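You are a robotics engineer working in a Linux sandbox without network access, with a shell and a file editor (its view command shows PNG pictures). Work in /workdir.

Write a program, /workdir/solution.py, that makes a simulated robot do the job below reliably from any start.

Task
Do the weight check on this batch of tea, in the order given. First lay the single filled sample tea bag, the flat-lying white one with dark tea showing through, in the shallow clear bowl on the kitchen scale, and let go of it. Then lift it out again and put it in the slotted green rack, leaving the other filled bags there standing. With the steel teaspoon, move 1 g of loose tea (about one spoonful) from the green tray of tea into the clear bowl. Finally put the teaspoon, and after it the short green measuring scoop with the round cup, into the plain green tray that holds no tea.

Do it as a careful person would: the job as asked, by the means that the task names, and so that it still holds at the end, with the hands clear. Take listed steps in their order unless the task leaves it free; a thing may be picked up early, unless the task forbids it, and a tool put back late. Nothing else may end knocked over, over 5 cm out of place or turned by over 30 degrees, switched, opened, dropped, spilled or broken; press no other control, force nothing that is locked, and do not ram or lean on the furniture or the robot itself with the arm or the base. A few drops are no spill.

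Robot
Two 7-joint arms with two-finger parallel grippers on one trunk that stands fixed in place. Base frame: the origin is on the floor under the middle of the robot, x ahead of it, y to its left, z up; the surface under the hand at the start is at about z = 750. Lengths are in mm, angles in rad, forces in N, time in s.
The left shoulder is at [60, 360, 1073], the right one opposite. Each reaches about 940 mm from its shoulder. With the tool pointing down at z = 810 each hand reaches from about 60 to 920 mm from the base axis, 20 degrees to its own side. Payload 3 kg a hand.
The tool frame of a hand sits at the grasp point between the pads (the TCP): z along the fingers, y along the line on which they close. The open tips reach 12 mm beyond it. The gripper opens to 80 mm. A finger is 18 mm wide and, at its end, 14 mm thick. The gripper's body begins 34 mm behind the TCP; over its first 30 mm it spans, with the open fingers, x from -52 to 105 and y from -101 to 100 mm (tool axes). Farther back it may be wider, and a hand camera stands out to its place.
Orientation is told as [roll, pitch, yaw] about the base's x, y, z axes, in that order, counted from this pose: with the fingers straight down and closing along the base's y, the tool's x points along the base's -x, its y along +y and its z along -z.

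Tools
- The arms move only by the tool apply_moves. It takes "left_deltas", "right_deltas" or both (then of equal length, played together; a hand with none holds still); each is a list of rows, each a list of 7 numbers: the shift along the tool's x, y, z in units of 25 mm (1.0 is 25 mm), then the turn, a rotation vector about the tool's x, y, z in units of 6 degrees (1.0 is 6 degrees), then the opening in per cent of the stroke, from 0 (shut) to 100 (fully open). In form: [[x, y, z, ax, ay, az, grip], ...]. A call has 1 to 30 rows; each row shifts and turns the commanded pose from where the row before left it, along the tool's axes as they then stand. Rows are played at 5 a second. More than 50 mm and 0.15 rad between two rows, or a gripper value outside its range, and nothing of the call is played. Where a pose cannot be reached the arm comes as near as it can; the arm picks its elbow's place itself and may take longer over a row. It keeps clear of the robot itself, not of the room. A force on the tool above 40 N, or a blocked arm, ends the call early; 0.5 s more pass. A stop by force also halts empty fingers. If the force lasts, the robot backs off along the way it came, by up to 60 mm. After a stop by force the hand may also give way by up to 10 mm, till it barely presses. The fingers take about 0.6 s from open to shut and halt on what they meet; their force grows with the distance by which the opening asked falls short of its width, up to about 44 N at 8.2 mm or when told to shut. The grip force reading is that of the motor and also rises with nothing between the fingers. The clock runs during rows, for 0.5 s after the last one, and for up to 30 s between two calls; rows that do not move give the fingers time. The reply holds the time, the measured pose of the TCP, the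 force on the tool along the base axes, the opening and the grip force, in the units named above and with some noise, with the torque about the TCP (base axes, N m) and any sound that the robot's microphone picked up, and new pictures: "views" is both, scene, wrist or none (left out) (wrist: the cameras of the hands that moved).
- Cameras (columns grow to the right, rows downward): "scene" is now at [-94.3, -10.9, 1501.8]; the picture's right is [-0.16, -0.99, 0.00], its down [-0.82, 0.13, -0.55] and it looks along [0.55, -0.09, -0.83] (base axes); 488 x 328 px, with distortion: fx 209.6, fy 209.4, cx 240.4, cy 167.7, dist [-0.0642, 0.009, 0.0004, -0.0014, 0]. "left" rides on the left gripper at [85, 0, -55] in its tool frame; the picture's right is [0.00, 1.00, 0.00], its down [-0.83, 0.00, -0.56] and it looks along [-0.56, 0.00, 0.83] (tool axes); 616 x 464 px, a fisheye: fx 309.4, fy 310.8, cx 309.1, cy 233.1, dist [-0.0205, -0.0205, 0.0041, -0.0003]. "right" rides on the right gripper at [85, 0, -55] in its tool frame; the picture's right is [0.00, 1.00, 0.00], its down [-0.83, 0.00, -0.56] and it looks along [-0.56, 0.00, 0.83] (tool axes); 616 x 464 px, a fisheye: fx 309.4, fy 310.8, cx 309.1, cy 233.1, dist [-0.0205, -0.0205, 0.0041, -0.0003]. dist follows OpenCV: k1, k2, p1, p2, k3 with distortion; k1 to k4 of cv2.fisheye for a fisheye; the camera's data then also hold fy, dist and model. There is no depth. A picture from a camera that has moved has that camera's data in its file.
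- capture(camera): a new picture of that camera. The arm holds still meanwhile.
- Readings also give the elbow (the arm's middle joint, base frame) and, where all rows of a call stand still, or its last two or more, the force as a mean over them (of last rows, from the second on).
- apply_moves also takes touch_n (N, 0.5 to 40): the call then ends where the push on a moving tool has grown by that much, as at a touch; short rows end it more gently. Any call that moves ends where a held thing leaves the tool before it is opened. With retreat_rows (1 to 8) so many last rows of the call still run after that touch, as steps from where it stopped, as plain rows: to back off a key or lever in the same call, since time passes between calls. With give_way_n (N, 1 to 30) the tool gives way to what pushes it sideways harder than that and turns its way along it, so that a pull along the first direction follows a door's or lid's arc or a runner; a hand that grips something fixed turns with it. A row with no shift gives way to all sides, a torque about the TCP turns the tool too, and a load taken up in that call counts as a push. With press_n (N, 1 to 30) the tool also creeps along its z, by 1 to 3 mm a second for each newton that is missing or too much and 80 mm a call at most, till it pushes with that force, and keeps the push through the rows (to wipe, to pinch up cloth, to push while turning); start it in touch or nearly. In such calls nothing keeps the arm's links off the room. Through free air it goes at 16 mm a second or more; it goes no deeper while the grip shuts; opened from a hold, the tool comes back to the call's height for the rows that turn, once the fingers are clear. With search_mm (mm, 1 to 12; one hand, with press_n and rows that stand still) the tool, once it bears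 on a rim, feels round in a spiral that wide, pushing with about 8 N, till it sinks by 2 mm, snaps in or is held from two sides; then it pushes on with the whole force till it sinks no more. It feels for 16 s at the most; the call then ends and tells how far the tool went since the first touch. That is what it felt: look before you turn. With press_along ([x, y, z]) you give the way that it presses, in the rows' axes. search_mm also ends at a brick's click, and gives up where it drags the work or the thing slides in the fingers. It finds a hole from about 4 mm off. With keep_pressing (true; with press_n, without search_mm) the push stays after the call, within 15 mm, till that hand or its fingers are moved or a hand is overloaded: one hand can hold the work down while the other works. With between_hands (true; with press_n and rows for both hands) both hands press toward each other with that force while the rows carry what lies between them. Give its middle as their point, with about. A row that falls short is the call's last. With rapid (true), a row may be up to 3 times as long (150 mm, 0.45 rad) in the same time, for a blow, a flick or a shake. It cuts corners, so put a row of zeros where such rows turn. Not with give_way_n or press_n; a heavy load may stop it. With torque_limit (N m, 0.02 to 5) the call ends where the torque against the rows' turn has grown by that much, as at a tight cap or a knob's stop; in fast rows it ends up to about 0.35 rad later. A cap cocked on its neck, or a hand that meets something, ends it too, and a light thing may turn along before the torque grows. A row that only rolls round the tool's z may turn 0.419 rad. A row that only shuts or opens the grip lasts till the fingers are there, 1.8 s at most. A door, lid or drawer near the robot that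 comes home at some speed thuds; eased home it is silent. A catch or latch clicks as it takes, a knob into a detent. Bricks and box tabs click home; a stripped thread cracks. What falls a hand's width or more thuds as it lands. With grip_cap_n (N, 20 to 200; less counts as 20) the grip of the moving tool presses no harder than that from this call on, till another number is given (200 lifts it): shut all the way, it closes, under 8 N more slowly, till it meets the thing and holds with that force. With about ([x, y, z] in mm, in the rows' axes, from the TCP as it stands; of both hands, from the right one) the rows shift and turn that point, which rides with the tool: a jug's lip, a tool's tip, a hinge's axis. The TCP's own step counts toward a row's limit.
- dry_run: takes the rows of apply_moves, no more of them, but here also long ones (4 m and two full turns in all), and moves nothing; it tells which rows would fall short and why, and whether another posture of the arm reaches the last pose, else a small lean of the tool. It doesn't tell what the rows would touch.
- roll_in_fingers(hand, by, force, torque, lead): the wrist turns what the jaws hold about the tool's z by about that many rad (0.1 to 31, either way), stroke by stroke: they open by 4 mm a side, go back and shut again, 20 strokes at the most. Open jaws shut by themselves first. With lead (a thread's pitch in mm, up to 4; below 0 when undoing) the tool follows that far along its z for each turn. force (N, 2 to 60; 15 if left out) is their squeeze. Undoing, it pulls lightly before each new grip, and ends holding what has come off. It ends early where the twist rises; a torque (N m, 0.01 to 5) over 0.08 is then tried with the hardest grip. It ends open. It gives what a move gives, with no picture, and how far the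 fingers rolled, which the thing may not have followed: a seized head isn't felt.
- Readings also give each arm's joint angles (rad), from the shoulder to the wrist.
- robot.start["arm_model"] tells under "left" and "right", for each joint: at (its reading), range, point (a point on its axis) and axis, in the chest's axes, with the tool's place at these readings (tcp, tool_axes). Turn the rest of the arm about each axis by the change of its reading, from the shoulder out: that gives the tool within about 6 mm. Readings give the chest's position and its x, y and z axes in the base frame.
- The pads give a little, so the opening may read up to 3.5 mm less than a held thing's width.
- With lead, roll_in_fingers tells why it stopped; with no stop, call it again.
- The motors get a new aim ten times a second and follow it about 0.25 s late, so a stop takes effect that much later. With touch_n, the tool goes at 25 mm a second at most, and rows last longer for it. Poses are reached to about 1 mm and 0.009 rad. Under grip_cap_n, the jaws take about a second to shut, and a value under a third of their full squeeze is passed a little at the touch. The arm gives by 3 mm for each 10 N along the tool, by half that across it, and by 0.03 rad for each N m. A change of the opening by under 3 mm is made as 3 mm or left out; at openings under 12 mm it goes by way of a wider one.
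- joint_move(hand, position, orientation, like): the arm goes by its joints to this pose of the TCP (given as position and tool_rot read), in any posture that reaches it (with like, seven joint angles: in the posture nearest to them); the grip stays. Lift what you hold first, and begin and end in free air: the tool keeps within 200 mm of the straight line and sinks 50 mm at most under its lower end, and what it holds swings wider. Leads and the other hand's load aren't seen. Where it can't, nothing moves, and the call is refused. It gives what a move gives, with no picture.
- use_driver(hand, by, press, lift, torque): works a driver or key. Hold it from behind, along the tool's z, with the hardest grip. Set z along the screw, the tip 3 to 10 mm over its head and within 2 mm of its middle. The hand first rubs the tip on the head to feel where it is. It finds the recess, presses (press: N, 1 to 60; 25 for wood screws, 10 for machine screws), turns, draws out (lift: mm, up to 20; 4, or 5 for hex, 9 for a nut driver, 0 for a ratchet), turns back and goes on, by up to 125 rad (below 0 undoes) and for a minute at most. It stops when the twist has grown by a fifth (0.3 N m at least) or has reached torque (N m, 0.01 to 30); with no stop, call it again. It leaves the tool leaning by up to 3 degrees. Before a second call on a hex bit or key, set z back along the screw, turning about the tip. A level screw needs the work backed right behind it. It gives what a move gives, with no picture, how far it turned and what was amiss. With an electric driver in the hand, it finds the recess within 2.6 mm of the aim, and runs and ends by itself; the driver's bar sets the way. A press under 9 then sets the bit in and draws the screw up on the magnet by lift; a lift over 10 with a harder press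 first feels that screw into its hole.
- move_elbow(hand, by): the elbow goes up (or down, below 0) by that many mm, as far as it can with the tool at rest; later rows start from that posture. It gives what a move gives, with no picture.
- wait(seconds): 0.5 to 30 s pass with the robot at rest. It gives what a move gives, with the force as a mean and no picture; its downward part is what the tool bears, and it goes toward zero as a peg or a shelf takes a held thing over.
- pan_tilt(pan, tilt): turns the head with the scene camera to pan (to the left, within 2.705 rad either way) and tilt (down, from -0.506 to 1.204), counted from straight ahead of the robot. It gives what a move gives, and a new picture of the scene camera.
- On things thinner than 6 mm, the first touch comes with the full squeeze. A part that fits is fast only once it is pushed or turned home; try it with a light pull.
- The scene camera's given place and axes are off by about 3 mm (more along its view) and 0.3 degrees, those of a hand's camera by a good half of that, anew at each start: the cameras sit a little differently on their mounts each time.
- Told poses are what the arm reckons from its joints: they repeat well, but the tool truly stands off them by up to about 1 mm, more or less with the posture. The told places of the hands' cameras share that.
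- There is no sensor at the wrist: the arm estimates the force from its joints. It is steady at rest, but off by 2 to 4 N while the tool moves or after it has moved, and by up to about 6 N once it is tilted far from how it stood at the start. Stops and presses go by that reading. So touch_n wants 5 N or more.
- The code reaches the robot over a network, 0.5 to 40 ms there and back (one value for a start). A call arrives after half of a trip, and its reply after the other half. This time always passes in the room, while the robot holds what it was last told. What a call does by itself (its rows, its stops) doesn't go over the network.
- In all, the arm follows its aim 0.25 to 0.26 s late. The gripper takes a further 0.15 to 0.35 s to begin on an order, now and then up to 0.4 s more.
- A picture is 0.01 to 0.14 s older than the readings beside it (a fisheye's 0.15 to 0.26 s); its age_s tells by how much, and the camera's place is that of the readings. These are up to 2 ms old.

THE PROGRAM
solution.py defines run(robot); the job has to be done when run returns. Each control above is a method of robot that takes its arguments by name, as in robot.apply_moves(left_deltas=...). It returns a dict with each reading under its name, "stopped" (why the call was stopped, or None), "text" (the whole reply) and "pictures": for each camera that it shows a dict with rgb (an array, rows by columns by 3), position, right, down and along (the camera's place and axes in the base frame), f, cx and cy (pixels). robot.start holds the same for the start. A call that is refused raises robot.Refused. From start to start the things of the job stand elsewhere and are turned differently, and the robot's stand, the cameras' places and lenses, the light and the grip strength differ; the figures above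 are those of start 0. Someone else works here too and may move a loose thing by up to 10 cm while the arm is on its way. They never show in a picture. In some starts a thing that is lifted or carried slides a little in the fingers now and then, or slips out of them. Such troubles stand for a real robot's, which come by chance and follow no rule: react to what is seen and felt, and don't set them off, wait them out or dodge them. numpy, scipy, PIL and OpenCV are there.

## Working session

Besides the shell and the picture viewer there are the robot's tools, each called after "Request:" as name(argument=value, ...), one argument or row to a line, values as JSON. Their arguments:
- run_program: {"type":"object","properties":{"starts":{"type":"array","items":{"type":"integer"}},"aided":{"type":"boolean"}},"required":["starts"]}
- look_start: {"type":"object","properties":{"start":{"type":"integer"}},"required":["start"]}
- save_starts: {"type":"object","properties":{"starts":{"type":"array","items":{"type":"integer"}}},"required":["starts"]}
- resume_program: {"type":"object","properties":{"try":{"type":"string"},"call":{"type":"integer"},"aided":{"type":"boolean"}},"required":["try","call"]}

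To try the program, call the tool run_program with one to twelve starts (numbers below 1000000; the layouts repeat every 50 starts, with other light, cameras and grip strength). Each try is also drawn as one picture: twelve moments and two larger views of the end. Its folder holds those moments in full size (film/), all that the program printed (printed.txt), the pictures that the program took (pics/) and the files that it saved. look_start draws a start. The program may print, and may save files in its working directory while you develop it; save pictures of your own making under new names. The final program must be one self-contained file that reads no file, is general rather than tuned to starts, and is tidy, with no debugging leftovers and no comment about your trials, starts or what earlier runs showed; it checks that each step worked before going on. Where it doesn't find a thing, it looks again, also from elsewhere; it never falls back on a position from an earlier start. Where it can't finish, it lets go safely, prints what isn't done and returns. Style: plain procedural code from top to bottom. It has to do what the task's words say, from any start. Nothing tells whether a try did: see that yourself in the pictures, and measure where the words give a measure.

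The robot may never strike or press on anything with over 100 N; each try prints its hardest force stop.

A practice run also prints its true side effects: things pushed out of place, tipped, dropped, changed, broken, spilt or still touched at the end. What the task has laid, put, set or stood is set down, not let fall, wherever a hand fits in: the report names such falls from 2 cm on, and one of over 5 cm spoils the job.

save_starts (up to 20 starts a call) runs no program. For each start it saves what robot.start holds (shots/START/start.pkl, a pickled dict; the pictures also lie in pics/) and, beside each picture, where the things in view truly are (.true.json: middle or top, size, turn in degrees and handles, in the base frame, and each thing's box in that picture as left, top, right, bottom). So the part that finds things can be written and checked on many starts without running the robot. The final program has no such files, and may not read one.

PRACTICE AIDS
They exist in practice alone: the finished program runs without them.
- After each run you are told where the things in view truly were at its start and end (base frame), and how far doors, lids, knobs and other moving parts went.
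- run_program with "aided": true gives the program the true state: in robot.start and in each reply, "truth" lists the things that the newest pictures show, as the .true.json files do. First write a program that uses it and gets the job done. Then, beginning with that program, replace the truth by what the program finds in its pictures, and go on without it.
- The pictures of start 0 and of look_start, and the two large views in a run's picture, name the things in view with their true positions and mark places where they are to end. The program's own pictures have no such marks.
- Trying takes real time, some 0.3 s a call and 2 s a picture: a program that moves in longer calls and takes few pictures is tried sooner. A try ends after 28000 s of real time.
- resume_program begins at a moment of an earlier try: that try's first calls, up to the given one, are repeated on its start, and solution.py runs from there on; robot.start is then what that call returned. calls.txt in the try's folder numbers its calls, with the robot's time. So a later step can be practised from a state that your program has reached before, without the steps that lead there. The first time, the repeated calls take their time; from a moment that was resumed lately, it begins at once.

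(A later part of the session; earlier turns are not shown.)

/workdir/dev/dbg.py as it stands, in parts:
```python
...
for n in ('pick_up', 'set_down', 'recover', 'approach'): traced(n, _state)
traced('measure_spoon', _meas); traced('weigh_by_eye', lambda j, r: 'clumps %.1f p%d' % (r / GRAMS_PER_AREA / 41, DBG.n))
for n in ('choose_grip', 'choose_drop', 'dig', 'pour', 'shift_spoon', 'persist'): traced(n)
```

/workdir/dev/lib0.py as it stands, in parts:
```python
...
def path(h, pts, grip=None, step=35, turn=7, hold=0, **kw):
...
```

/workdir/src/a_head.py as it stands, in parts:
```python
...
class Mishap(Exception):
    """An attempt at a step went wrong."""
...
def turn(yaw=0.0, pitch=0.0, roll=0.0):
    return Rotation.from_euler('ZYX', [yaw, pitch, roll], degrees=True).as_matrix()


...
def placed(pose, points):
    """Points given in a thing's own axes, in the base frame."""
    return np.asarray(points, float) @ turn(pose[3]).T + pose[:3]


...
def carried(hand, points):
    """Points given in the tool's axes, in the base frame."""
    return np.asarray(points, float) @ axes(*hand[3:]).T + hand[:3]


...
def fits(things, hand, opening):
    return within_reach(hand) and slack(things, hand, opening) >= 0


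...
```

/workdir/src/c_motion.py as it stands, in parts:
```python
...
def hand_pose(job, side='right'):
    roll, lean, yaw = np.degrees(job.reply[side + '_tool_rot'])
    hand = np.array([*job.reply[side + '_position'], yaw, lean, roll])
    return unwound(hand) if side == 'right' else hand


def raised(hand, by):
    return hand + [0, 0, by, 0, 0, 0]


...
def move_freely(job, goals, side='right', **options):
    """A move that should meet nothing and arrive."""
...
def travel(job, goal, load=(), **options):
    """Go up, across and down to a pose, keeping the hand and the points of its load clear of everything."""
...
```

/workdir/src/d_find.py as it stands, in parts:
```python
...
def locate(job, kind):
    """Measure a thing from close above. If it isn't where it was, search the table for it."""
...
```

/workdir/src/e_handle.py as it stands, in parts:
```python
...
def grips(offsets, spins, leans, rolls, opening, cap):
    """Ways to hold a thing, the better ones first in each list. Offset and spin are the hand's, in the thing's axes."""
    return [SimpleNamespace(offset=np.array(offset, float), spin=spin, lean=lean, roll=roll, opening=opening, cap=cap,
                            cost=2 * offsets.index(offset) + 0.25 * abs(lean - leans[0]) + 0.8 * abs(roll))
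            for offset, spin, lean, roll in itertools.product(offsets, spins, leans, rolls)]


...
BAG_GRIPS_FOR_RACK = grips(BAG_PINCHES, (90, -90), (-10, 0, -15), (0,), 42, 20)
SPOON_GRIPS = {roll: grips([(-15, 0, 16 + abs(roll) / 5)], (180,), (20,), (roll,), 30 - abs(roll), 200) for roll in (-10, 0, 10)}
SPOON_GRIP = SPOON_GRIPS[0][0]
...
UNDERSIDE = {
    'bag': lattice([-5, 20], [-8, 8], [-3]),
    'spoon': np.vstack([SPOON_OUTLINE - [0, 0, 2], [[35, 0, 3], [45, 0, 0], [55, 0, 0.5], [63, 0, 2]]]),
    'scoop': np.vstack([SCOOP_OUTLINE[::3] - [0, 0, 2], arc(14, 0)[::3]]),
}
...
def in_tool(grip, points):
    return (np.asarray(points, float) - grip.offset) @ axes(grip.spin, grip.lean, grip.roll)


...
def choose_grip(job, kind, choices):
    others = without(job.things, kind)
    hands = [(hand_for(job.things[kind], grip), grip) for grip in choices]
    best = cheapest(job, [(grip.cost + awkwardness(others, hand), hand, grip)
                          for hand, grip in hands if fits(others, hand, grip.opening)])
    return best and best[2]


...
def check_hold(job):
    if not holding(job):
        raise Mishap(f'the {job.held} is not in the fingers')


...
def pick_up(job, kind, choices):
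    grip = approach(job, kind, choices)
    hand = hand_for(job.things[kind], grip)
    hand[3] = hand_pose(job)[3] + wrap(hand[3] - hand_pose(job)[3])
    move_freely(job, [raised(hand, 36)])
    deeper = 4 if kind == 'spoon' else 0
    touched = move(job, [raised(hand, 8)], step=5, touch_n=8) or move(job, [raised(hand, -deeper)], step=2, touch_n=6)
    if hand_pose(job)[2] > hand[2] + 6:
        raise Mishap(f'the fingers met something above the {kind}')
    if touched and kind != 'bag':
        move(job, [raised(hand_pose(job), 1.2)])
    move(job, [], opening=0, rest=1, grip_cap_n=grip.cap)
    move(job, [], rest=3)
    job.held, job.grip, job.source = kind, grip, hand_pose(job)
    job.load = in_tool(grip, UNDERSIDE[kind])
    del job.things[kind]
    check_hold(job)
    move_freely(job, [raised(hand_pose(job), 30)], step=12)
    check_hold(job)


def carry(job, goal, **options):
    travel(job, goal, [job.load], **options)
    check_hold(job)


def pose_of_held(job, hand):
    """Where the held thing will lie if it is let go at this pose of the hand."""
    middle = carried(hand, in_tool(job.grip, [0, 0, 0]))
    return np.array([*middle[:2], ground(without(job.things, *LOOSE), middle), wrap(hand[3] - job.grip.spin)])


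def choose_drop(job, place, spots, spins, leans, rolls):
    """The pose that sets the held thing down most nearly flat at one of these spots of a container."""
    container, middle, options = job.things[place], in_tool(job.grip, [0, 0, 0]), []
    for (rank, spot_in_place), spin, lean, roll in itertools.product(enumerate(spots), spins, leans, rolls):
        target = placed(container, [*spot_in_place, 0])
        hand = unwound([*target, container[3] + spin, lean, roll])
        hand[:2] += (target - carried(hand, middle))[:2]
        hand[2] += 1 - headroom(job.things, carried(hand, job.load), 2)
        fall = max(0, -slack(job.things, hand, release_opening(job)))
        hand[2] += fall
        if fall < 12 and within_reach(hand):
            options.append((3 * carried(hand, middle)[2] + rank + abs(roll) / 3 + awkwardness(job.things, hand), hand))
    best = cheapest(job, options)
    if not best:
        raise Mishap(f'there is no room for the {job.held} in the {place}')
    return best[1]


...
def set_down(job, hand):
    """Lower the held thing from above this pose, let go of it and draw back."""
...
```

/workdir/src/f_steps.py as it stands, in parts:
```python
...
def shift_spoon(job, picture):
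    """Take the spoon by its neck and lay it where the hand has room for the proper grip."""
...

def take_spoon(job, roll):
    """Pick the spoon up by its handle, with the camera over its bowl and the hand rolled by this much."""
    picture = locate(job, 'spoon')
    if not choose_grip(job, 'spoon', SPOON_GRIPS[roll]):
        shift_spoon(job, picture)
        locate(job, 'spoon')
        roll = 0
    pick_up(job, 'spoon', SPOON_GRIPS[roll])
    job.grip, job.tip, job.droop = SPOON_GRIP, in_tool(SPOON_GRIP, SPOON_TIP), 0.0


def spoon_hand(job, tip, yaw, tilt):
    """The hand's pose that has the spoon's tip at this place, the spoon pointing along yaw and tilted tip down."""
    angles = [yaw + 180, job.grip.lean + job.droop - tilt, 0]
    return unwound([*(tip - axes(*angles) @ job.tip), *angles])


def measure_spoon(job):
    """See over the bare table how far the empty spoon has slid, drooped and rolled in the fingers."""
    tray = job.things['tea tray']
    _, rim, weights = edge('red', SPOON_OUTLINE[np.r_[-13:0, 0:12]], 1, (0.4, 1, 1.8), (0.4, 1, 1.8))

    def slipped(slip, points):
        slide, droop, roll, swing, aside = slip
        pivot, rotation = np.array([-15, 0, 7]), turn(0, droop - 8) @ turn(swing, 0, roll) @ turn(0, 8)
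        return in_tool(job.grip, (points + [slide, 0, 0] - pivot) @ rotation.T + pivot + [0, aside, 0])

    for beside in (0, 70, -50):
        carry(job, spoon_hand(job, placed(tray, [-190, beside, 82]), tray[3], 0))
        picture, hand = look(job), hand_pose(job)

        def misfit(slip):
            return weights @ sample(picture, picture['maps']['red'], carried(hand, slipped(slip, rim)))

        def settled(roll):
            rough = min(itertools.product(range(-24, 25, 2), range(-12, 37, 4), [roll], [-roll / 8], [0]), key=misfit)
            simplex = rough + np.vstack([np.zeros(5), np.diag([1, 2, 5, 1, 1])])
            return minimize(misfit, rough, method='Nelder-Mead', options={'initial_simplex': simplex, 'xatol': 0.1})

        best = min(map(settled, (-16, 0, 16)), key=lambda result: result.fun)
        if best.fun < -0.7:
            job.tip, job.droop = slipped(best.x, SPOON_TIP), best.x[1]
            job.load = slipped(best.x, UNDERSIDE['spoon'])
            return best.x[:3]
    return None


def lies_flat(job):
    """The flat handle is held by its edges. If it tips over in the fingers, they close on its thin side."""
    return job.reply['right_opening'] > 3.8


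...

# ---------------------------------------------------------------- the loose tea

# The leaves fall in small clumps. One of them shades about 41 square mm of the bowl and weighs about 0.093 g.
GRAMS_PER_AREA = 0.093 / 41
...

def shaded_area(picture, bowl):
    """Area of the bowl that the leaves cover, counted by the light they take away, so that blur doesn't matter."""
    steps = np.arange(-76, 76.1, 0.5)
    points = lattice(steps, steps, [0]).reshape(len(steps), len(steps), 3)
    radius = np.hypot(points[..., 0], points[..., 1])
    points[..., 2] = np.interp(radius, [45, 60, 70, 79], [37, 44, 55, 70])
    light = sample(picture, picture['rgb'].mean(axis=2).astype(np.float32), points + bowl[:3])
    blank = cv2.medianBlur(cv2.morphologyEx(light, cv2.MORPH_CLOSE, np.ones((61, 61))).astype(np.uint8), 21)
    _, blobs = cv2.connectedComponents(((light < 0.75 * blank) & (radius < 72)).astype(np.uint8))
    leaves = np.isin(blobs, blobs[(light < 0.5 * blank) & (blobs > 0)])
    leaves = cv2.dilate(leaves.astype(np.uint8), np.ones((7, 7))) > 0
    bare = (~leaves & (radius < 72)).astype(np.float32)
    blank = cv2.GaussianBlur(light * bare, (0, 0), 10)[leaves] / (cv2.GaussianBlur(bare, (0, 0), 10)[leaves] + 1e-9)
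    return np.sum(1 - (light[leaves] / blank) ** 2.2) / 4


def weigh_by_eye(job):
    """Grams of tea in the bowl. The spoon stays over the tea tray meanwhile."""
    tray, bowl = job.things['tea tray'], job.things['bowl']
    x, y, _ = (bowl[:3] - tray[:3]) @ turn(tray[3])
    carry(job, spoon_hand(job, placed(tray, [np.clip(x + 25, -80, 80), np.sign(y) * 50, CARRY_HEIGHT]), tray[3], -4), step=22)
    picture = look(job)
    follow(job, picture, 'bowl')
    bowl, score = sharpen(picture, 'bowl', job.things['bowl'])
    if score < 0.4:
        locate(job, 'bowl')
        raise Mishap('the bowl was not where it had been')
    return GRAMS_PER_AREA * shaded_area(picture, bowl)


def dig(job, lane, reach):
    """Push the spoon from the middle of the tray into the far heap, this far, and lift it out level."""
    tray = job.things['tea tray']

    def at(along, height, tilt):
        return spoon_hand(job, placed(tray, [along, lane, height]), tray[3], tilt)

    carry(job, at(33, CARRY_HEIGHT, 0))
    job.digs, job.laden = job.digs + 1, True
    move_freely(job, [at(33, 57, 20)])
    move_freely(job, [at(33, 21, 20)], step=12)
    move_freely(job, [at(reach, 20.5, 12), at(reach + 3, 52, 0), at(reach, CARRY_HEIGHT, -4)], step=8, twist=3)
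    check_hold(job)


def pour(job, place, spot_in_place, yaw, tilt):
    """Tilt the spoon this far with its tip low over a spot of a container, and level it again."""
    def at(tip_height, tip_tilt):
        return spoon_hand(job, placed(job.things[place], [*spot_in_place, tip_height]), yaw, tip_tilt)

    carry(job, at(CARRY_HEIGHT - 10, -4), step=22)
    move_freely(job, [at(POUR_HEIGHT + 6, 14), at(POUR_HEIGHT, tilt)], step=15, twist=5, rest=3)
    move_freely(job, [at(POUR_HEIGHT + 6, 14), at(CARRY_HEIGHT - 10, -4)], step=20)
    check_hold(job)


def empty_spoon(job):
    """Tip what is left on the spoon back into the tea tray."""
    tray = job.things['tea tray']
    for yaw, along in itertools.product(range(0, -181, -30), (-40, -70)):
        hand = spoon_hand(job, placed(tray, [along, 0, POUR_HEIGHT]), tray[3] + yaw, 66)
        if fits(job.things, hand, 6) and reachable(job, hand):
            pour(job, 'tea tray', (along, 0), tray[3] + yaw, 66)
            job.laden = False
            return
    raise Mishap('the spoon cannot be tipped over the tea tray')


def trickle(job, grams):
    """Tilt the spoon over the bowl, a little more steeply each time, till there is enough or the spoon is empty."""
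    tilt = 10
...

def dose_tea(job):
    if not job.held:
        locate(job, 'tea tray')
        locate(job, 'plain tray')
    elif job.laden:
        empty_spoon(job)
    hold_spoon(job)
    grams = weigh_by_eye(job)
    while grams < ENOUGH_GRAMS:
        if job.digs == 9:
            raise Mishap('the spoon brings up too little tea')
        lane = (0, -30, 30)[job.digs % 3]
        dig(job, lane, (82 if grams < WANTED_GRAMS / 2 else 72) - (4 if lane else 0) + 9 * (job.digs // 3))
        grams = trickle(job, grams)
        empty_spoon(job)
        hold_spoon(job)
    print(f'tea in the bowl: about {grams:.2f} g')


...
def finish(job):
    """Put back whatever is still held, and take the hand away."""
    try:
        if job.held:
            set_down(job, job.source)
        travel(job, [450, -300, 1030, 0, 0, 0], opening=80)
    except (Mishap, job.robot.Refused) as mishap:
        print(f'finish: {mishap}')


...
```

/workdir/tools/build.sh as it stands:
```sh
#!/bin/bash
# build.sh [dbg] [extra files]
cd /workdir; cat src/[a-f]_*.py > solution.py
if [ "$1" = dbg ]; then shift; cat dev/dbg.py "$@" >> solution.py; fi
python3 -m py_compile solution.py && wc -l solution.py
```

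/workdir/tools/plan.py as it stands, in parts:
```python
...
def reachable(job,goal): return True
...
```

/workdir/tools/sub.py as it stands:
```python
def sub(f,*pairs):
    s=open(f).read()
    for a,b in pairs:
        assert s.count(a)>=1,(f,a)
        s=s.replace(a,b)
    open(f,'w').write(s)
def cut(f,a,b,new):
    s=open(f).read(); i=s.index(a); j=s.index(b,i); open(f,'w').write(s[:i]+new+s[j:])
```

```bash
cd /workdir
python3 - <<'E'
import sys; sys.path.insert(0,'tools')
from sub import *
sub('src/e_handle.py',
("SPOON_GRIPS = {roll: grips([(-15, 0, 16 + abs(roll) / 5)], (180,), (20,), (roll,), 30 - abs(roll), 200) for roll in (-10, 0, 10)}",
 "SPOON_GRIPS = {side: grips([(-15, 0, 16 + abs(side))], (180,), (20,), (6 * side,), 26, 200) for side in (-1, 0, 1)}"),
("""    job.held, job.grip, job.source = kind, grip, hand_pose(job)
    job.load = in_tool(grip, UNDERSIDE[kind])
    del job.things[kind]
""","""    job.held, job.grip, job.source, job.origin = kind, grip, hand_pose(job), job.things.pop(kind)
    job.middle, job.load = in_tool(grip, [0, 0, 0]), in_tool(grip, UNDERSIDE[kind])
"""),
('''def carry(job, goal, **options):
    travel(job, goal, [job.load], **options)
''','''def carry(job, goal, **options):
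    """Travel with the held thing, leaving room for it to pivot in the fingers."""
    travel(job, goal, [job.load @ turn(0, pivot) for pivot in (-20, 0, 20)], **options)
'''),
("    middle = carried(hand, in_tool(job.grip, [0, 0, 0]))\n","    middle = carried(hand, job.middle)\n"),
("container, middle, options = job.things[place], in_tool(job.grip, [0, 0, 0]), []","container, options = job.things[place], []"),
("carried(hand, middle)","carried(hand, job.middle)"),
)
sub('src/f_steps.py',
('''def take_spoon(job, roll):
    """Pick the spoon up by its handle, with the camera over its bowl and the hand rolled by this much."""
    picture = locate(job, 'spoon')
    if not choose_grip(job, 'spoon', SPOON_GRIPS[roll]):
        shift_spoon(job, picture)
        locate(job, 'spoon')
        roll = 0
    pick_up(job, 'spoon', SPOON_GRIPS[roll])
''','''def take_spoon(job, side):
    """Pick the spoon up by its handle, with the camera over its bowl and the hand rolled to this side."""
    picture = locate(job, 'spoon')
    if not choose_grip(job, 'spoon', SPOON_GRIPS[side]):
        shift_spoon(job, picture)
        locate(job, 'spoon')
        side = 0
    pick_up(job, 'spoon', SPOON_GRIPS[side])
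'''),
("""            job.load = slipped(best.x, UNDERSIDE['spoon'])
            return best.x[:3]
""","""            job.middle, job.load = slipped(best.x, np.zeros(3)), slipped(best.x, UNDERSIDE['spoon'])
            return best.x[:3] + [0, 0, 2.5]
"""),
("[-190, beside, 82]","[-190, beside, 85]"),
("range(-24, 25, 2), range(-12, 37, 4)","range(-24, 25, 2), range(-12, 41, 4)"),
)
cut('src/f_steps.py','def lies_flat','# ---------------------------------------------------------------- the loose tea','''def put_spoon_back(job):
    """Lay the spoon where it was taken from, allowing for how it has slid in the fingers."""
    hand = job.source + [0, 0, 0, 0, np.clip(job.droop, -10, 15), 0]
    hand[:2] += (job.origin - pose_of_held(job, hand))[:2]
    set_down(job, raised(hand, 1) if fits(job.things, raised(hand, 5), 18) else job.source)


def hold_spoon(job):
    """Have the spoon sit well in the fingers; lay it down and take it anew if it doesn't.

    Its flat handle is held by the edges and tips over if it is held askew; the fingers then close on its thin side.
    So a spoon that lies rolled to one side is taken with the hand rolled the same way.
    """
    side = 0
    for _ in range(5):
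        if job.held and job.grip is not SPOON_GRIP:
            set_down(job, job.source)
        if not job.held:
            take_spoon(job, side)
        slip = measure_spoon(job) if job.reply['right_opening'] > 3.8 else None
        if slip is not None and np.all(np.abs(slip) < [6.5, 10, 13.5]):
            return
        side = 0 if slip is None else int(np.clip(round(job.source[5] / 6 - slip[2] / 20), -1, 1))
        put_spoon_back(job)
    raise Mishap('the spoon does not sit well in the fingers')


''')
cut('src/f_steps.py','# The leaves fall in small','def shaded_area','''# The leaves fall in small clumps. One of them shades about 40 square mm of the bowl and weighs about 0.084 g.
GRAMS_PER_AREA = 0.084 / 40
WANTED_GRAMS = 1.0
ENOUGH_GRAMS = 0.8
# Heights of the spoon's tip over the table. They leave room for the spoon to droop.
CARRY_HEIGHT = 130
POUR_HEIGHT = 80
STEEPEST = 62


''')
cut('src/f_steps.py','def dig(','def dose_tea','''def dig(job, lane, reach):
    """Push the spoon from the middle of the tray into the far heap, this far, and lift it out level."""
    tray = job.things['tea tray']

    def at(along, height, tilt):
        return spoon_hand(job, placed(tray, [along, lane, height]), tray[3], tilt)

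    carry(job, at(33, 100, 0))
    job.digs, job.laden = job.digs + 1, True
    move_freely(job, [at(33, 57, 20)])
    move_freely(job, [at(33, 21, 20)], step=12)
    move_freely(job, [at(reach, 20.5, 12), at(reach + 3, 52, 0), at(reach, 90, -8)], step=8, twist=3)
    move_freely(job, [at(reach - 40, CARRY_HEIGHT, -8)], step=22)
    check_hold(job)


def pour(job, place, spot_in_place, yaw, tilt):
    """Tilt the spoon this far with its tip over a spot of a container, and level it again."""
    def at(height, tip_tilt):
        return spoon_hand(job, placed(job.things[place], [*spot_in_place, height]), yaw, tip_tilt)

    carry(job, at(CARRY_HEIGHT, -8), step=25)
    move_freely(job, [at(POUR_HEIGHT + 10, 14), at(POUR_HEIGHT, tilt)], step=15, twist=5, rest=2)
    move_freely(job, [at(POUR_HEIGHT + 10, 14), at(CARRY_HEIGHT, -8)], step=20)
    check_hold(job)


def empty_spoon(job):
    """Tip what is left on the spoon back into the tea tray."""
    tray = job.things['tea tray']
    for yaw, along in itertools.product(range(0, -181, -30), (-30, -55)):
        hand = spoon_hand(job, placed(tray, [along, 0, POUR_HEIGHT]), tray[3] + yaw, 68)
        if fits(job.things, hand, 6) and reachable(job, hand):
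            pour(job, 'tea tray', (along, 0), tray[3] + yaw, 68)
            job.laden = False
            return
    raise Mishap('the spoon cannot be tipped over the tea tray')


def trickle(job, grams):
    """Tilt the spoon over the bowl, a little more steeply each time, till there is enough or the spoon is empty.

    The handle tapers, so the opening tells when the spoon has slid too far in the fingers to go on.
    """
    tilt, snug = 12, job.reply['right_opening']
    for spot_in_bowl in itertools.cycle([(-5, -16), (-5, 14), (-20, 0)]):
        if grams >= ENOUGH_GRAMS or tilt >= STEEPEST or abs(job.reply['right_opening'] - snug) > 0.7:
            return grams
        tilt = min(STEEPEST, tilt + max(2.5, 6 * (WANTED_GRAMS - grams)) + 6 * (tilt < 30))
        pour(job, 'bowl', spot_in_bowl, job.things['tea tray'][3], tilt)
        grams = weigh_by_eye(job)


''')
sub('src/f_steps.py',
("CARRY_HEIGHT]), tray[3], -4), step=22)","CARRY_HEIGHT]), tray[3], -8), step=25)"),
("""        if job.digs == 9:""","""        if job.digs == 15:"""),
("dig(job, lane, (82 if grams < WANTED_GRAMS / 2 else 72) - (4 if lane else 0) + 9 * (job.digs // 3))",
 "dig(job, lane, min(98, (81 if grams < WANTED_GRAMS / 2 else 75) - (4 if lane else 0) + 8 * (job.digs // 3)))"),
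("""        if job.held:
            set_down(job, job.source)
        travel""","""        if job.held:
            set_down(job, job.source)
        travel"""))
sub('dev/dbg.py',("GRAMS_PER_AREA / 41","GRAMS_PER_AREA / 40"))
E
tools/build.sh dbg
```

```text
1058 solution.py
```

Request:
run_program(
  starts=[15,7,3,5,12,2],
  aided=true,
)

```text
start 15: the program ran to its end; ended at 344 s after 213 calls; force stops 0; side effects: none; picture: runs/015_start15/film.png
truly, at the start (base frame, mm): sample tea bag middle [540.0, 17.0, 757.0], turned -90.0 degrees; weighing bowl middle [679.0, -364.0, 801.0], turned -90.0 degrees; slotted rack middle [751.0, 215.0, 781.0], turned -90.0 degrees; teaspoon middle [486.0, -220.0, 757.0], turned 58.0 degrees; tea tray middle [752.0, -180.0, 780.0], turned -88.0 degrees; bright green tray middle [741.0, -14.0, 780.0], turned -87.0 degrees; measuring scoop middle [478.0, -410.0, 763.0], turned -48.0 degrees; tare button middle [589.0, -351.0, 772.0], slid to -0.0 (shut 0.0, open 2.0); power button middle [595.0, -331.0, 772.0], slid to -0.0 (shut 0.0, open 2.0); kitchen scale middle [656.0, -358.0, 766.0], turned -105.0 degrees; empty tea bag middle [716.0, -515.0, 797.0]; empty tea bag middle [627.0, -506.0, 758.0]; empty tea bag middle [626.0, -502.0, 756.0]; empty tea bag middle [617.0, -508.0, 754.0]; pink basket middle [697.0, -512.0, 786.0], turned -91.0 degrees; empty tea bag middle [626.0, -513.0, 755.0]
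truly, at the end (base frame, mm): sample tea bag middle [597.0, 165.0, 782.0]; weighing bowl middle [679.0, -364.0, 801.0], turned -90.0 degrees; slotted rack middle [751.0, 216.0, 781.0], turned -90.0 degrees; teaspoon middle [771.0, -37.0, 761.0], turned 3.0 degrees; tea tray middle [752.0, -180.0, 780.0], turned -88.0 degrees; bright green tray middle [741.0, -14.0, 780.0], turned -87.0 degrees; measuring scoop middle [669.0, -20.0, 767.0], turned -11.0 degrees; power button middle [595.0, -331.0, 772.0], slid to -0.0 (shut 0.0, open 2.0); tare button middle [589.0, -351.0, 772.0], slid to -0.0 (shut 0.0, open 2.0); kitchen scale middle [656.0, -358.0, 766.0], turned -105.0 degrees; empty tea bag middle [627.0, -506.0, 758.0]; empty tea bag middle [637.0, -516.0, 757.0]; pink basket middle [697.0, -512.0, 786.0], turned -91.0 degrees; empty tea bag middle [716.0, -515.0, 797.0]; bag bundle middle [745.0, -514.0, 798.0], turned -91.0 degrees; filled tea bag middle [667.0, 274.0, 826.0], turned -89.0 degrees
truly, parts that move: tare button slides from 0 (shut) to 2 (open) mm: -0 at the start, -0 to -0 on the way, -0 at the end; power button slides from 0 (shut) to 2 (open) mm: -0 at the start, -0 to -0 on the way, -0 at the end
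tea in the bowl: about 0.89 g
done

start 7: the program ran to its end; ended at 554 s after 352 calls; force stops 0; side effects: none; picture: runs/015_start7/film.png
truly, at the start (base frame, mm): sample tea bag middle [490.0, 67.0, 757.0], turned -90.0 degrees; weighing bowl middle [629.0, -314.0, 801.0], turned -90.0 degrees; slotted rack middle [701.0, 265.0, 781.0], turned -90.0 degrees; teaspoon middle [504.0, -53.0, 757.0], turned 88.0 degrees; tea tray middle [702.0, -130.0, 780.0], turned -88.0 degrees; bright green tray middle [691.0, 36.0, 780.0], turned -87.0 degrees; measuring scoop middle [451.0, -335.0, 763.0], turned 69.0 degrees; filled tea bag middle [640.0, 173.0, 824.0], turned -89.0 degrees; filled tea bag middle [657.0, 172.0, 826.0], turned -90.0 degrees; filled tea bag middle [623.0, 174.0, 825.0], turned -90.0 degrees; filled tea bag middle [678.0, 173.0, 825.0], turned -91.0 degrees; filled tea bag middle [603.0, 173.0, 825.0], turned -89.0 degrees; filled tea bag middle [695.0, 173.0, 825.0], turned -90.0 degrees; filled tea bag middle [647.0, 249.0, 824.0], turned -89.0 degrees; filled tea bag middle [627.0, 249.0, 826.0], turned -91.0 degrees; filled tea bag middle [717.0, 174.0, 824.0], turned -91.0 degrees
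truly, at the end (base frame, mm): sample tea bag middle [548.0, 213.0, 782.0]; weighing bowl middle [629.0, -314.0, 801.0], turned -90.0 degrees; slotted rack middle [701.0, 266.0, 781.0], turned -90.0 degrees; teaspoon middle [722.0, 14.0, 761.0], turned 3.0 degrees; tea tray middle [702.0, -130.0, 780.0], turned -88.0 degrees; bright green tray middle [691.0, 36.0, 780.0], turned -87.0 degrees; measuring scoop middle [618.0, 37.0, 767.0], turned 19.0 degrees; tare button middle [539.0, -301.0, 772.0], slid to -0.0 (shut 0.0, open 2.0); power button middle [545.0, -281.0, 772.0], slid to -0.0 (shut 0.0, open 2.0); kitchen scale middle [606.0, -308.0, 766.0], turned -105.0 degrees; empty tea bag middle [576.0, -452.0, 756.0]; empty tea bag middle [577.0, -456.0, 758.0]; empty tea bag middle [587.0, -466.0, 757.0]; empty tea bag middle [666.0, -465.0, 797.0]; pink basket middle [647.0, -462.0, 786.0], turned -91.0 degrees; bag bundle middle [695.0, -464.0, 798.0], turned -91.0 degrees
truly, parts that move: tare button slides from 0 (shut) to 2 (open) mm: -0 at the start, -0 to -0 on the way, -0 at the end; power button slides from 0 (shut) to 2 (open) mm: -0 at the start, -0 to -0 on the way, -0 at the end
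tea in the bowl: about 0.91 g
done

start 3: the program ran to its end; ended at 700 s after 426 calls; force stops 0; side effects: none; picture: runs/015_start3/film.png
truly, at the start (base frame, mm): sample tea bag middle [490.0, 67.0, 757.0], turned -90.0 degrees; weighing bowl middle [629.0, -314.0, 801.0], turned -90.0 degrees; slotted rack middle [701.0, 265.0, 781.0], turned -90.0 degrees; teaspoon middle [432.0, -69.0, 757.0], turned 101.0 degrees; tea tray middle [702.0, -130.0, 780.0], turned -88.0 degrees; bright green tray middle [691.0, 36.0, 780.0], turned -87.0 degrees; measuring scoop middle [461.0, -320.0, 763.0], turned 92.0 degrees; filled tea bag middle [603.0, 173.0, 825.0], turned -89.0 degrees; filled tea bag middle [623.0, 174.0, 825.0], turned -90.0 degrees; filled tea bag middle [640.0, 173.0, 824.0], turned -89.0 degrees; filled tea bag middle [657.0, 172.0, 826.0], turned -90.0 degrees; filled tea bag middle [610.0, 250.0, 825.0], turned -89.0 degrees; filled tea bag middle [678.0, 173.0, 825.0], turned -91.0 degrees; filled tea bag middle [627.0, 249.0, 826.0], turned -91.0 degrees; filled tea bag middle [695.0, 173.0, 825.0], turned -90.0 degrees; filled tea bag middle [647.0, 249.0, 824.0], turned -89.0 degrees
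truly, at the end (base frame, mm): sample tea bag middle [547.0, 217.0, 782.0]; weighing bowl middle [630.0, -314.0, 801.0], turned -90.0 degrees; slotted rack middle [701.0, 266.0, 781.0], turned -90.0 degrees; teaspoon middle [721.0, 9.0, 761.0], turned 4.0 degrees; tea tray middle [702.0, -130.0, 780.0], turned -89.0 degrees; bright green tray middle [691.0, 36.0, 780.0], turned -87.0 degrees; measuring scoop middle [461.0, -320.0, 763.0], turned 92.0 degrees; tare button middle [539.0, -301.0, 772.0], slid to -0.0 (shut 0.0, open 2.0); power button middle [545.0, -281.0, 772.0], slid to -0.0 (shut 0.0, open 2.0); kitchen scale middle [606.0, -308.0, 766.0], turned -105.0 degrees; empty tea bag middle [576.0, -452.0, 756.0]; empty tea bag middle [577.0, -456.0, 758.0]; empty tea bag middle [587.0, -466.0, 757.0]; empty tea bag middle [666.0, -465.0, 797.0]; pink basket middle [647.0, -462.0, 786.0], turned -91.0 degrees; bag bundle middle [695.0, -464.0, 798.0], turned -91.0 degrees
truly, parts that move: tare button slides from 0 (shut) to 2 (open) mm: -0 at the start, -0 to -0 on the way, -0 at the end; power button slides from 0 (shut) to 2 (open) mm: -0 at the start, -0 to -0 on the way, -0 at the end
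tea in the bowl: about 0.82 g
stow_scoop: the scoop does not stay in place
stow_scoop: the scoop does not stay in place
stow_scoop: the scoop does not stay in place
stow_scoop: the scoop does not stay in place
stow_scoop: the scoop does not stay in place
stow_scoop: the scoop does not stay in place
not done: put the scoop in the plain tray

start 5: the program ran to its end; ended at 388 s after 309 calls; force stops 0; side effects: teaspoon on the floor; teaspoon was dropped, not set down; teaspoon was let fall 70 cm into its place; picture: runs/015_start5/film.png
truly, at the start (base frame, mm): sample tea bag middle [590.0, 17.0, 757.0], turned -90.0 degrees; weighing bowl middle [729.0, -364.0, 801.0], turned -90.0 degrees; slotted rack middle [801.0, 215.0, 781.0], turned -90.0 degrees; teaspoon middle [552.0, -153.0, 757.0], turned 122.0 degrees; tea tray middle [802.0, -180.0, 780.0], turned -88.0 degrees; bright green tray middle [791.0, -14.0, 780.0], turned -87.0 degrees; measuring scoop middle [524.0, -446.0, 763.0], turned -120.0 degrees; filled tea bag middle [703.0, 123.0, 825.0], turned -89.0 degrees; filled tea bag middle [723.0, 124.0, 825.0], turned -90.0 degrees; filled tea bag middle [740.0, 123.0, 824.0], turned -89.0 degrees; filled tea bag middle [710.0, 200.0, 825.0], turned -89.0 degrees; filled tea bag middle [757.0, 122.0, 826.0], turned -90.0 degrees; filled tea bag middle [727.0, 199.0, 826.0], turned -91.0 degrees; filled tea bag middle [747.0, 199.0, 824.0], turned -89.0 degrees; filled tea bag middle [778.0, 123.0, 825.0], turned -91.0 degrees; filled tea bag middle [765.0, 197.0, 825.0], turned -89.0 degrees
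truly, at the end (base frame, mm): sample tea bag middle [651.0, 164.0, 782.0]; weighing bowl middle [729.0, -364.0, 801.0], turned -90.0 degrees; slotted rack middle [801.0, 216.0, 781.0], turned -90.0 degrees; teaspoon middle [349.0, -262.0, 7.0], turned -126.0 degrees; tea tray middle [802.0, -180.0, 780.0], turned -88.0 degrees; bright green tray middle [791.0, -14.0, 780.0], turned -87.0 degrees; measuring scoop middle [524.0, -446.0, 763.0], turned -120.0 degrees; tare button middle [639.0, -351.0, 772.0], slid to -0.0 (shut 0.0, open 2.0); power button middle [645.0, -331.0, 772.0], slid to -0.0 (shut 0.0, open 2.0); kitchen scale middle [706.0, -358.0, 766.0], turned -105.0 degrees; empty tea bag middle [676.0, -502.0, 756.0]; empty tea bag middle [677.0, -506.0, 758.0]; empty tea bag middle [687.0, -516.0, 757.0]; pink basket middle [747.0, -512.0, 786.0], turned -91.0 degrees; empty tea bag middle [766.0, -515.0, 797.0]
truly, parts that move: tare button slides from 0 (shut) to 2 (open) mm: -0 at the start, -0 to -0 on the way, -0 at the end; power button slides from 0 (shut) to 2 (open) mm: -0 at the start, -0 to -0 on the way, -0 at the end
dose_tea: stopped in row 3 (right hand): the held thing left the tool; the commanded pose is now the measured one
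dose_tea: stopped in row 3 (right hand): the held thing left the tool; the commanded pose is now the measured one
dose_tea: stopped in row 4 (right hand): the held thing left the tool; the commanded pose is now the measured one
dose_tea: the spoon cannot be found
dose_tea: the spoon cannot be found
dose_tea: the spoon cannot be found
not done: spoon 1 g of tea into the bowl; put the teaspoon in the plain tray; put the scoop in the plain tray

start 12: the program ran to its end; ended at 555 s after 370 calls; force stops 0; side effects: scoop was dropped, not set down; measuring scoop was let fall 9 cm into its place; picture: runs/015_start12/film.png
truly, at the start (base frame, mm): sample tea bag middle [590.0, 67.0, 757.0], turned -90.0 degrees; weighing bowl middle [729.0, -314.0, 801.0], turned -90.0 degrees; slotted rack middle [801.0, 265.0, 781.0], turned -90.0 degrees; teaspoon middle [582.0, -112.0, 757.0], turned -76.0 degrees; tea tray middle [802.0, -130.0, 780.0], turned -88.0 degrees; bright green tray middle [791.0, 36.0, 780.0], turned -87.0 degrees; measuring scoop middle [541.0, -479.0, 763.0], turned 101.0 degrees; tare button middle [639.0, -301.0, 772.0], slid to -0.0 (shut 0.0, open 2.0); power button middle [645.0, -281.0, 772.0], slid to -0.0 (shut 0.0, open 2.0); filled tea bag middle [703.0, 173.0, 825.0], turned -89.0 degrees; filled tea bag middle [723.0, 174.0, 825.0], turned -90.0 degrees; filled tea bag middle [710.0, 250.0, 825.0], turned -89.0 degrees; filled tea bag middle [740.0, 173.0, 824.0], turned -89.0 degrees; filled tea bag middle [727.0, 249.0, 826.0], turned -91.0 degrees; filled tea bag middle [757.0, 172.0, 826.0], turned -90.0 degrees; empty tea bag middle [676.0, -452.0, 756.0]
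truly, at the end (base frame, mm): sample tea bag middle [644.0, 203.0, 781.0]; weighing bowl middle [730.0, -314.0, 801.0], turned -90.0 degrees; slotted rack middle [801.0, 265.0, 781.0], turned -90.0 degrees; teaspoon middle [790.0, 12.0, 761.0], turned 1.0 degrees; tea tray middle [802.0, -130.0, 780.0], turned -88.0 degrees; bright green tray middle [791.0, 36.0, 780.0], turned -87.0 degrees; measuring scoop middle [596.0, -322.0, 763.0], turned 72.0 degrees; tare button middle [639.0, -301.0, 772.0], slid to -0.0 (shut 0.0, open 2.0); power button middle [645.0, -281.0, 772.0], slid to -0.0 (shut 0.0, open 2.0); kitchen scale middle [706.0, -308.0, 766.0], turned -105.0 degrees; empty tea bag middle [676.0, -452.0, 756.0]; empty tea bag middle [677.0, -456.0, 758.0]; empty tea bag middle [687.0, -466.0, 757.0]; pink basket middle [747.0, -462.0, 786.0], turned -91.0 degrees; empty tea bag middle [766.0, -465.0, 797.0]; bag bundle middle [795.0, -464.0, 798.0], turned -91.0 degrees
truly, parts that move: tare button slides from 0 (shut) to 2 (open) mm: -0 at the start, -0 to -0 on the way, -0 at the end; power button slides from 0 (shut) to 2 (open) mm: -0 at the start, -0 to -0 on the way, -0 at the end
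put_bag_in_rack: the bag does not stay in place
dose_tea: stopped in row 3 (right hand): the held thing left the tool; the commanded pose is now the measured one
dose_tea: stopped in row 4 (right hand): the held thing left the tool; the commanded pose is now the measured one
tea in the bowl: about 0.81 g
stow_spoon: the hand did not get there
stow_spoon: the hand did not get there
stow_scoop: stopped in row 7 (right hand): the held thing left the tool; the commanded pose is now the measured one
stow_scoop: there is no room to take the scoop
stow_scoop: there is no room to take the scoop
stow_scoop: there is no room to take the scoop
stow_scoop: there is no room to take the scoop
stow_scoop: there is no room to take the scoop
not done: put the scoop in the plain tray

start 2: the program ran to its end; ended at 810 s after 520 calls; force stops 0; side effects: none; picture: runs/015_start2/film.png
truly, at the start (base frame, mm): sample tea bag middle [590.0, 67.0, 757.0], turned -90.0 degrees; weighing bowl middle [729.0, -314.0, 801.0], turned -90.0 degrees; slotted rack middle [801.0, 265.0, 781.0], turned -90.0 degrees; teaspoon middle [551.0, -95.0, 757.0], turned 163.0 degrees; tea tray middle [802.0, -130.0, 780.0], turned -89.0 degrees; bright green tray middle [791.0, 36.0, 780.0], turned -87.0 degrees; measuring scoop middle [526.0, -337.0, 763.0], turned 128.0 degrees; tare button middle [639.0, -301.0, 772.0], slid to -0.0 (shut 0.0, open 2.0); power button middle [645.0, -281.0, 772.0], slid to -0.0 (shut 0.0, open 2.0); kitchen scale middle [706.0, -308.0, 766.0], turned -105.0 degrees; filled tea bag middle [703.0, 173.0, 825.0], turned -89.0 degrees; filled tea bag middle [723.0, 173.0, 825.0], turned -90.0 degrees; empty tea bag middle [766.0,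 -466.0, 797.0]; filled tea bag middle [710.0, 249.0, 825.0], turned -89.0 degrees; empty tea bag middle [676.0, -452.0, 756.0]; filled tea bag middle [740.0, 173.0, 824.0], turned -89.0 degrees
truly, at the end (base frame, mm): sample tea bag middle [641.0, 208.0, 781.0]; weighing bowl middle [729.0, -314.0, 801.0], turned -90.0 degrees; slotted rack middle [801.0, 265.0, 781.0], turned -90.0 degrees; teaspoon middle [791.0, 11.0, 761.0], turned 3.0 degrees; tea tray middle [802.0, -130.0, 780.0], turned -89.0 degrees; bright green tray middle [791.0, 36.0, 780.0], turned -87.0 degrees; measuring scoop middle [526.0, -337.0, 763.0], turned 128.0 degrees; tare button middle [639.0, -301.0, 772.0], slid to -0.0 (shut 0.0, open 2.0); power button middle [645.0, -281.0, 772.0], slid to -0.0 (shut 0.0, open 2.0); kitchen scale middle [706.0, -308.0, 766.0], turned -105.0 degrees; empty tea bag middle [677.0, -457.0, 758.0]; empty tea bag middle [687.0, -466.0, 757.0]; pink basket middle [747.0, -463.0, 786.0], turned -91.0 degrees; empty tea bag middle [766.0, -466.0, 797.0]; bag bundle middle [795.0, -464.0, 798.0], turned -91.0 degrees
truly, parts that move: tare button slides from 0 (shut) to 2 (open) mm: -0 at the start, -0 to -0 on the way, -0 at the end; power button slides from 0 (shut) to 2 (open) mm: -0 at the start, -0 to -0 on the way, -0 at the end
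tea in the bowl: about 1.10 g
stow_spoon: the hand did not get there
stow_spoon: the hand did not get there
stow_scoop: the scoop does not stay in place
stow_scoop: the scoop does not stay in place
stow_scoop: the scoop does not stay in place
stow_scoop: the scoop does not stay in place
stow_scoop: the scoop does not stay in place
stow_scoop: the scoop does not stay in place
not done: put the scoop in the plain tray
```

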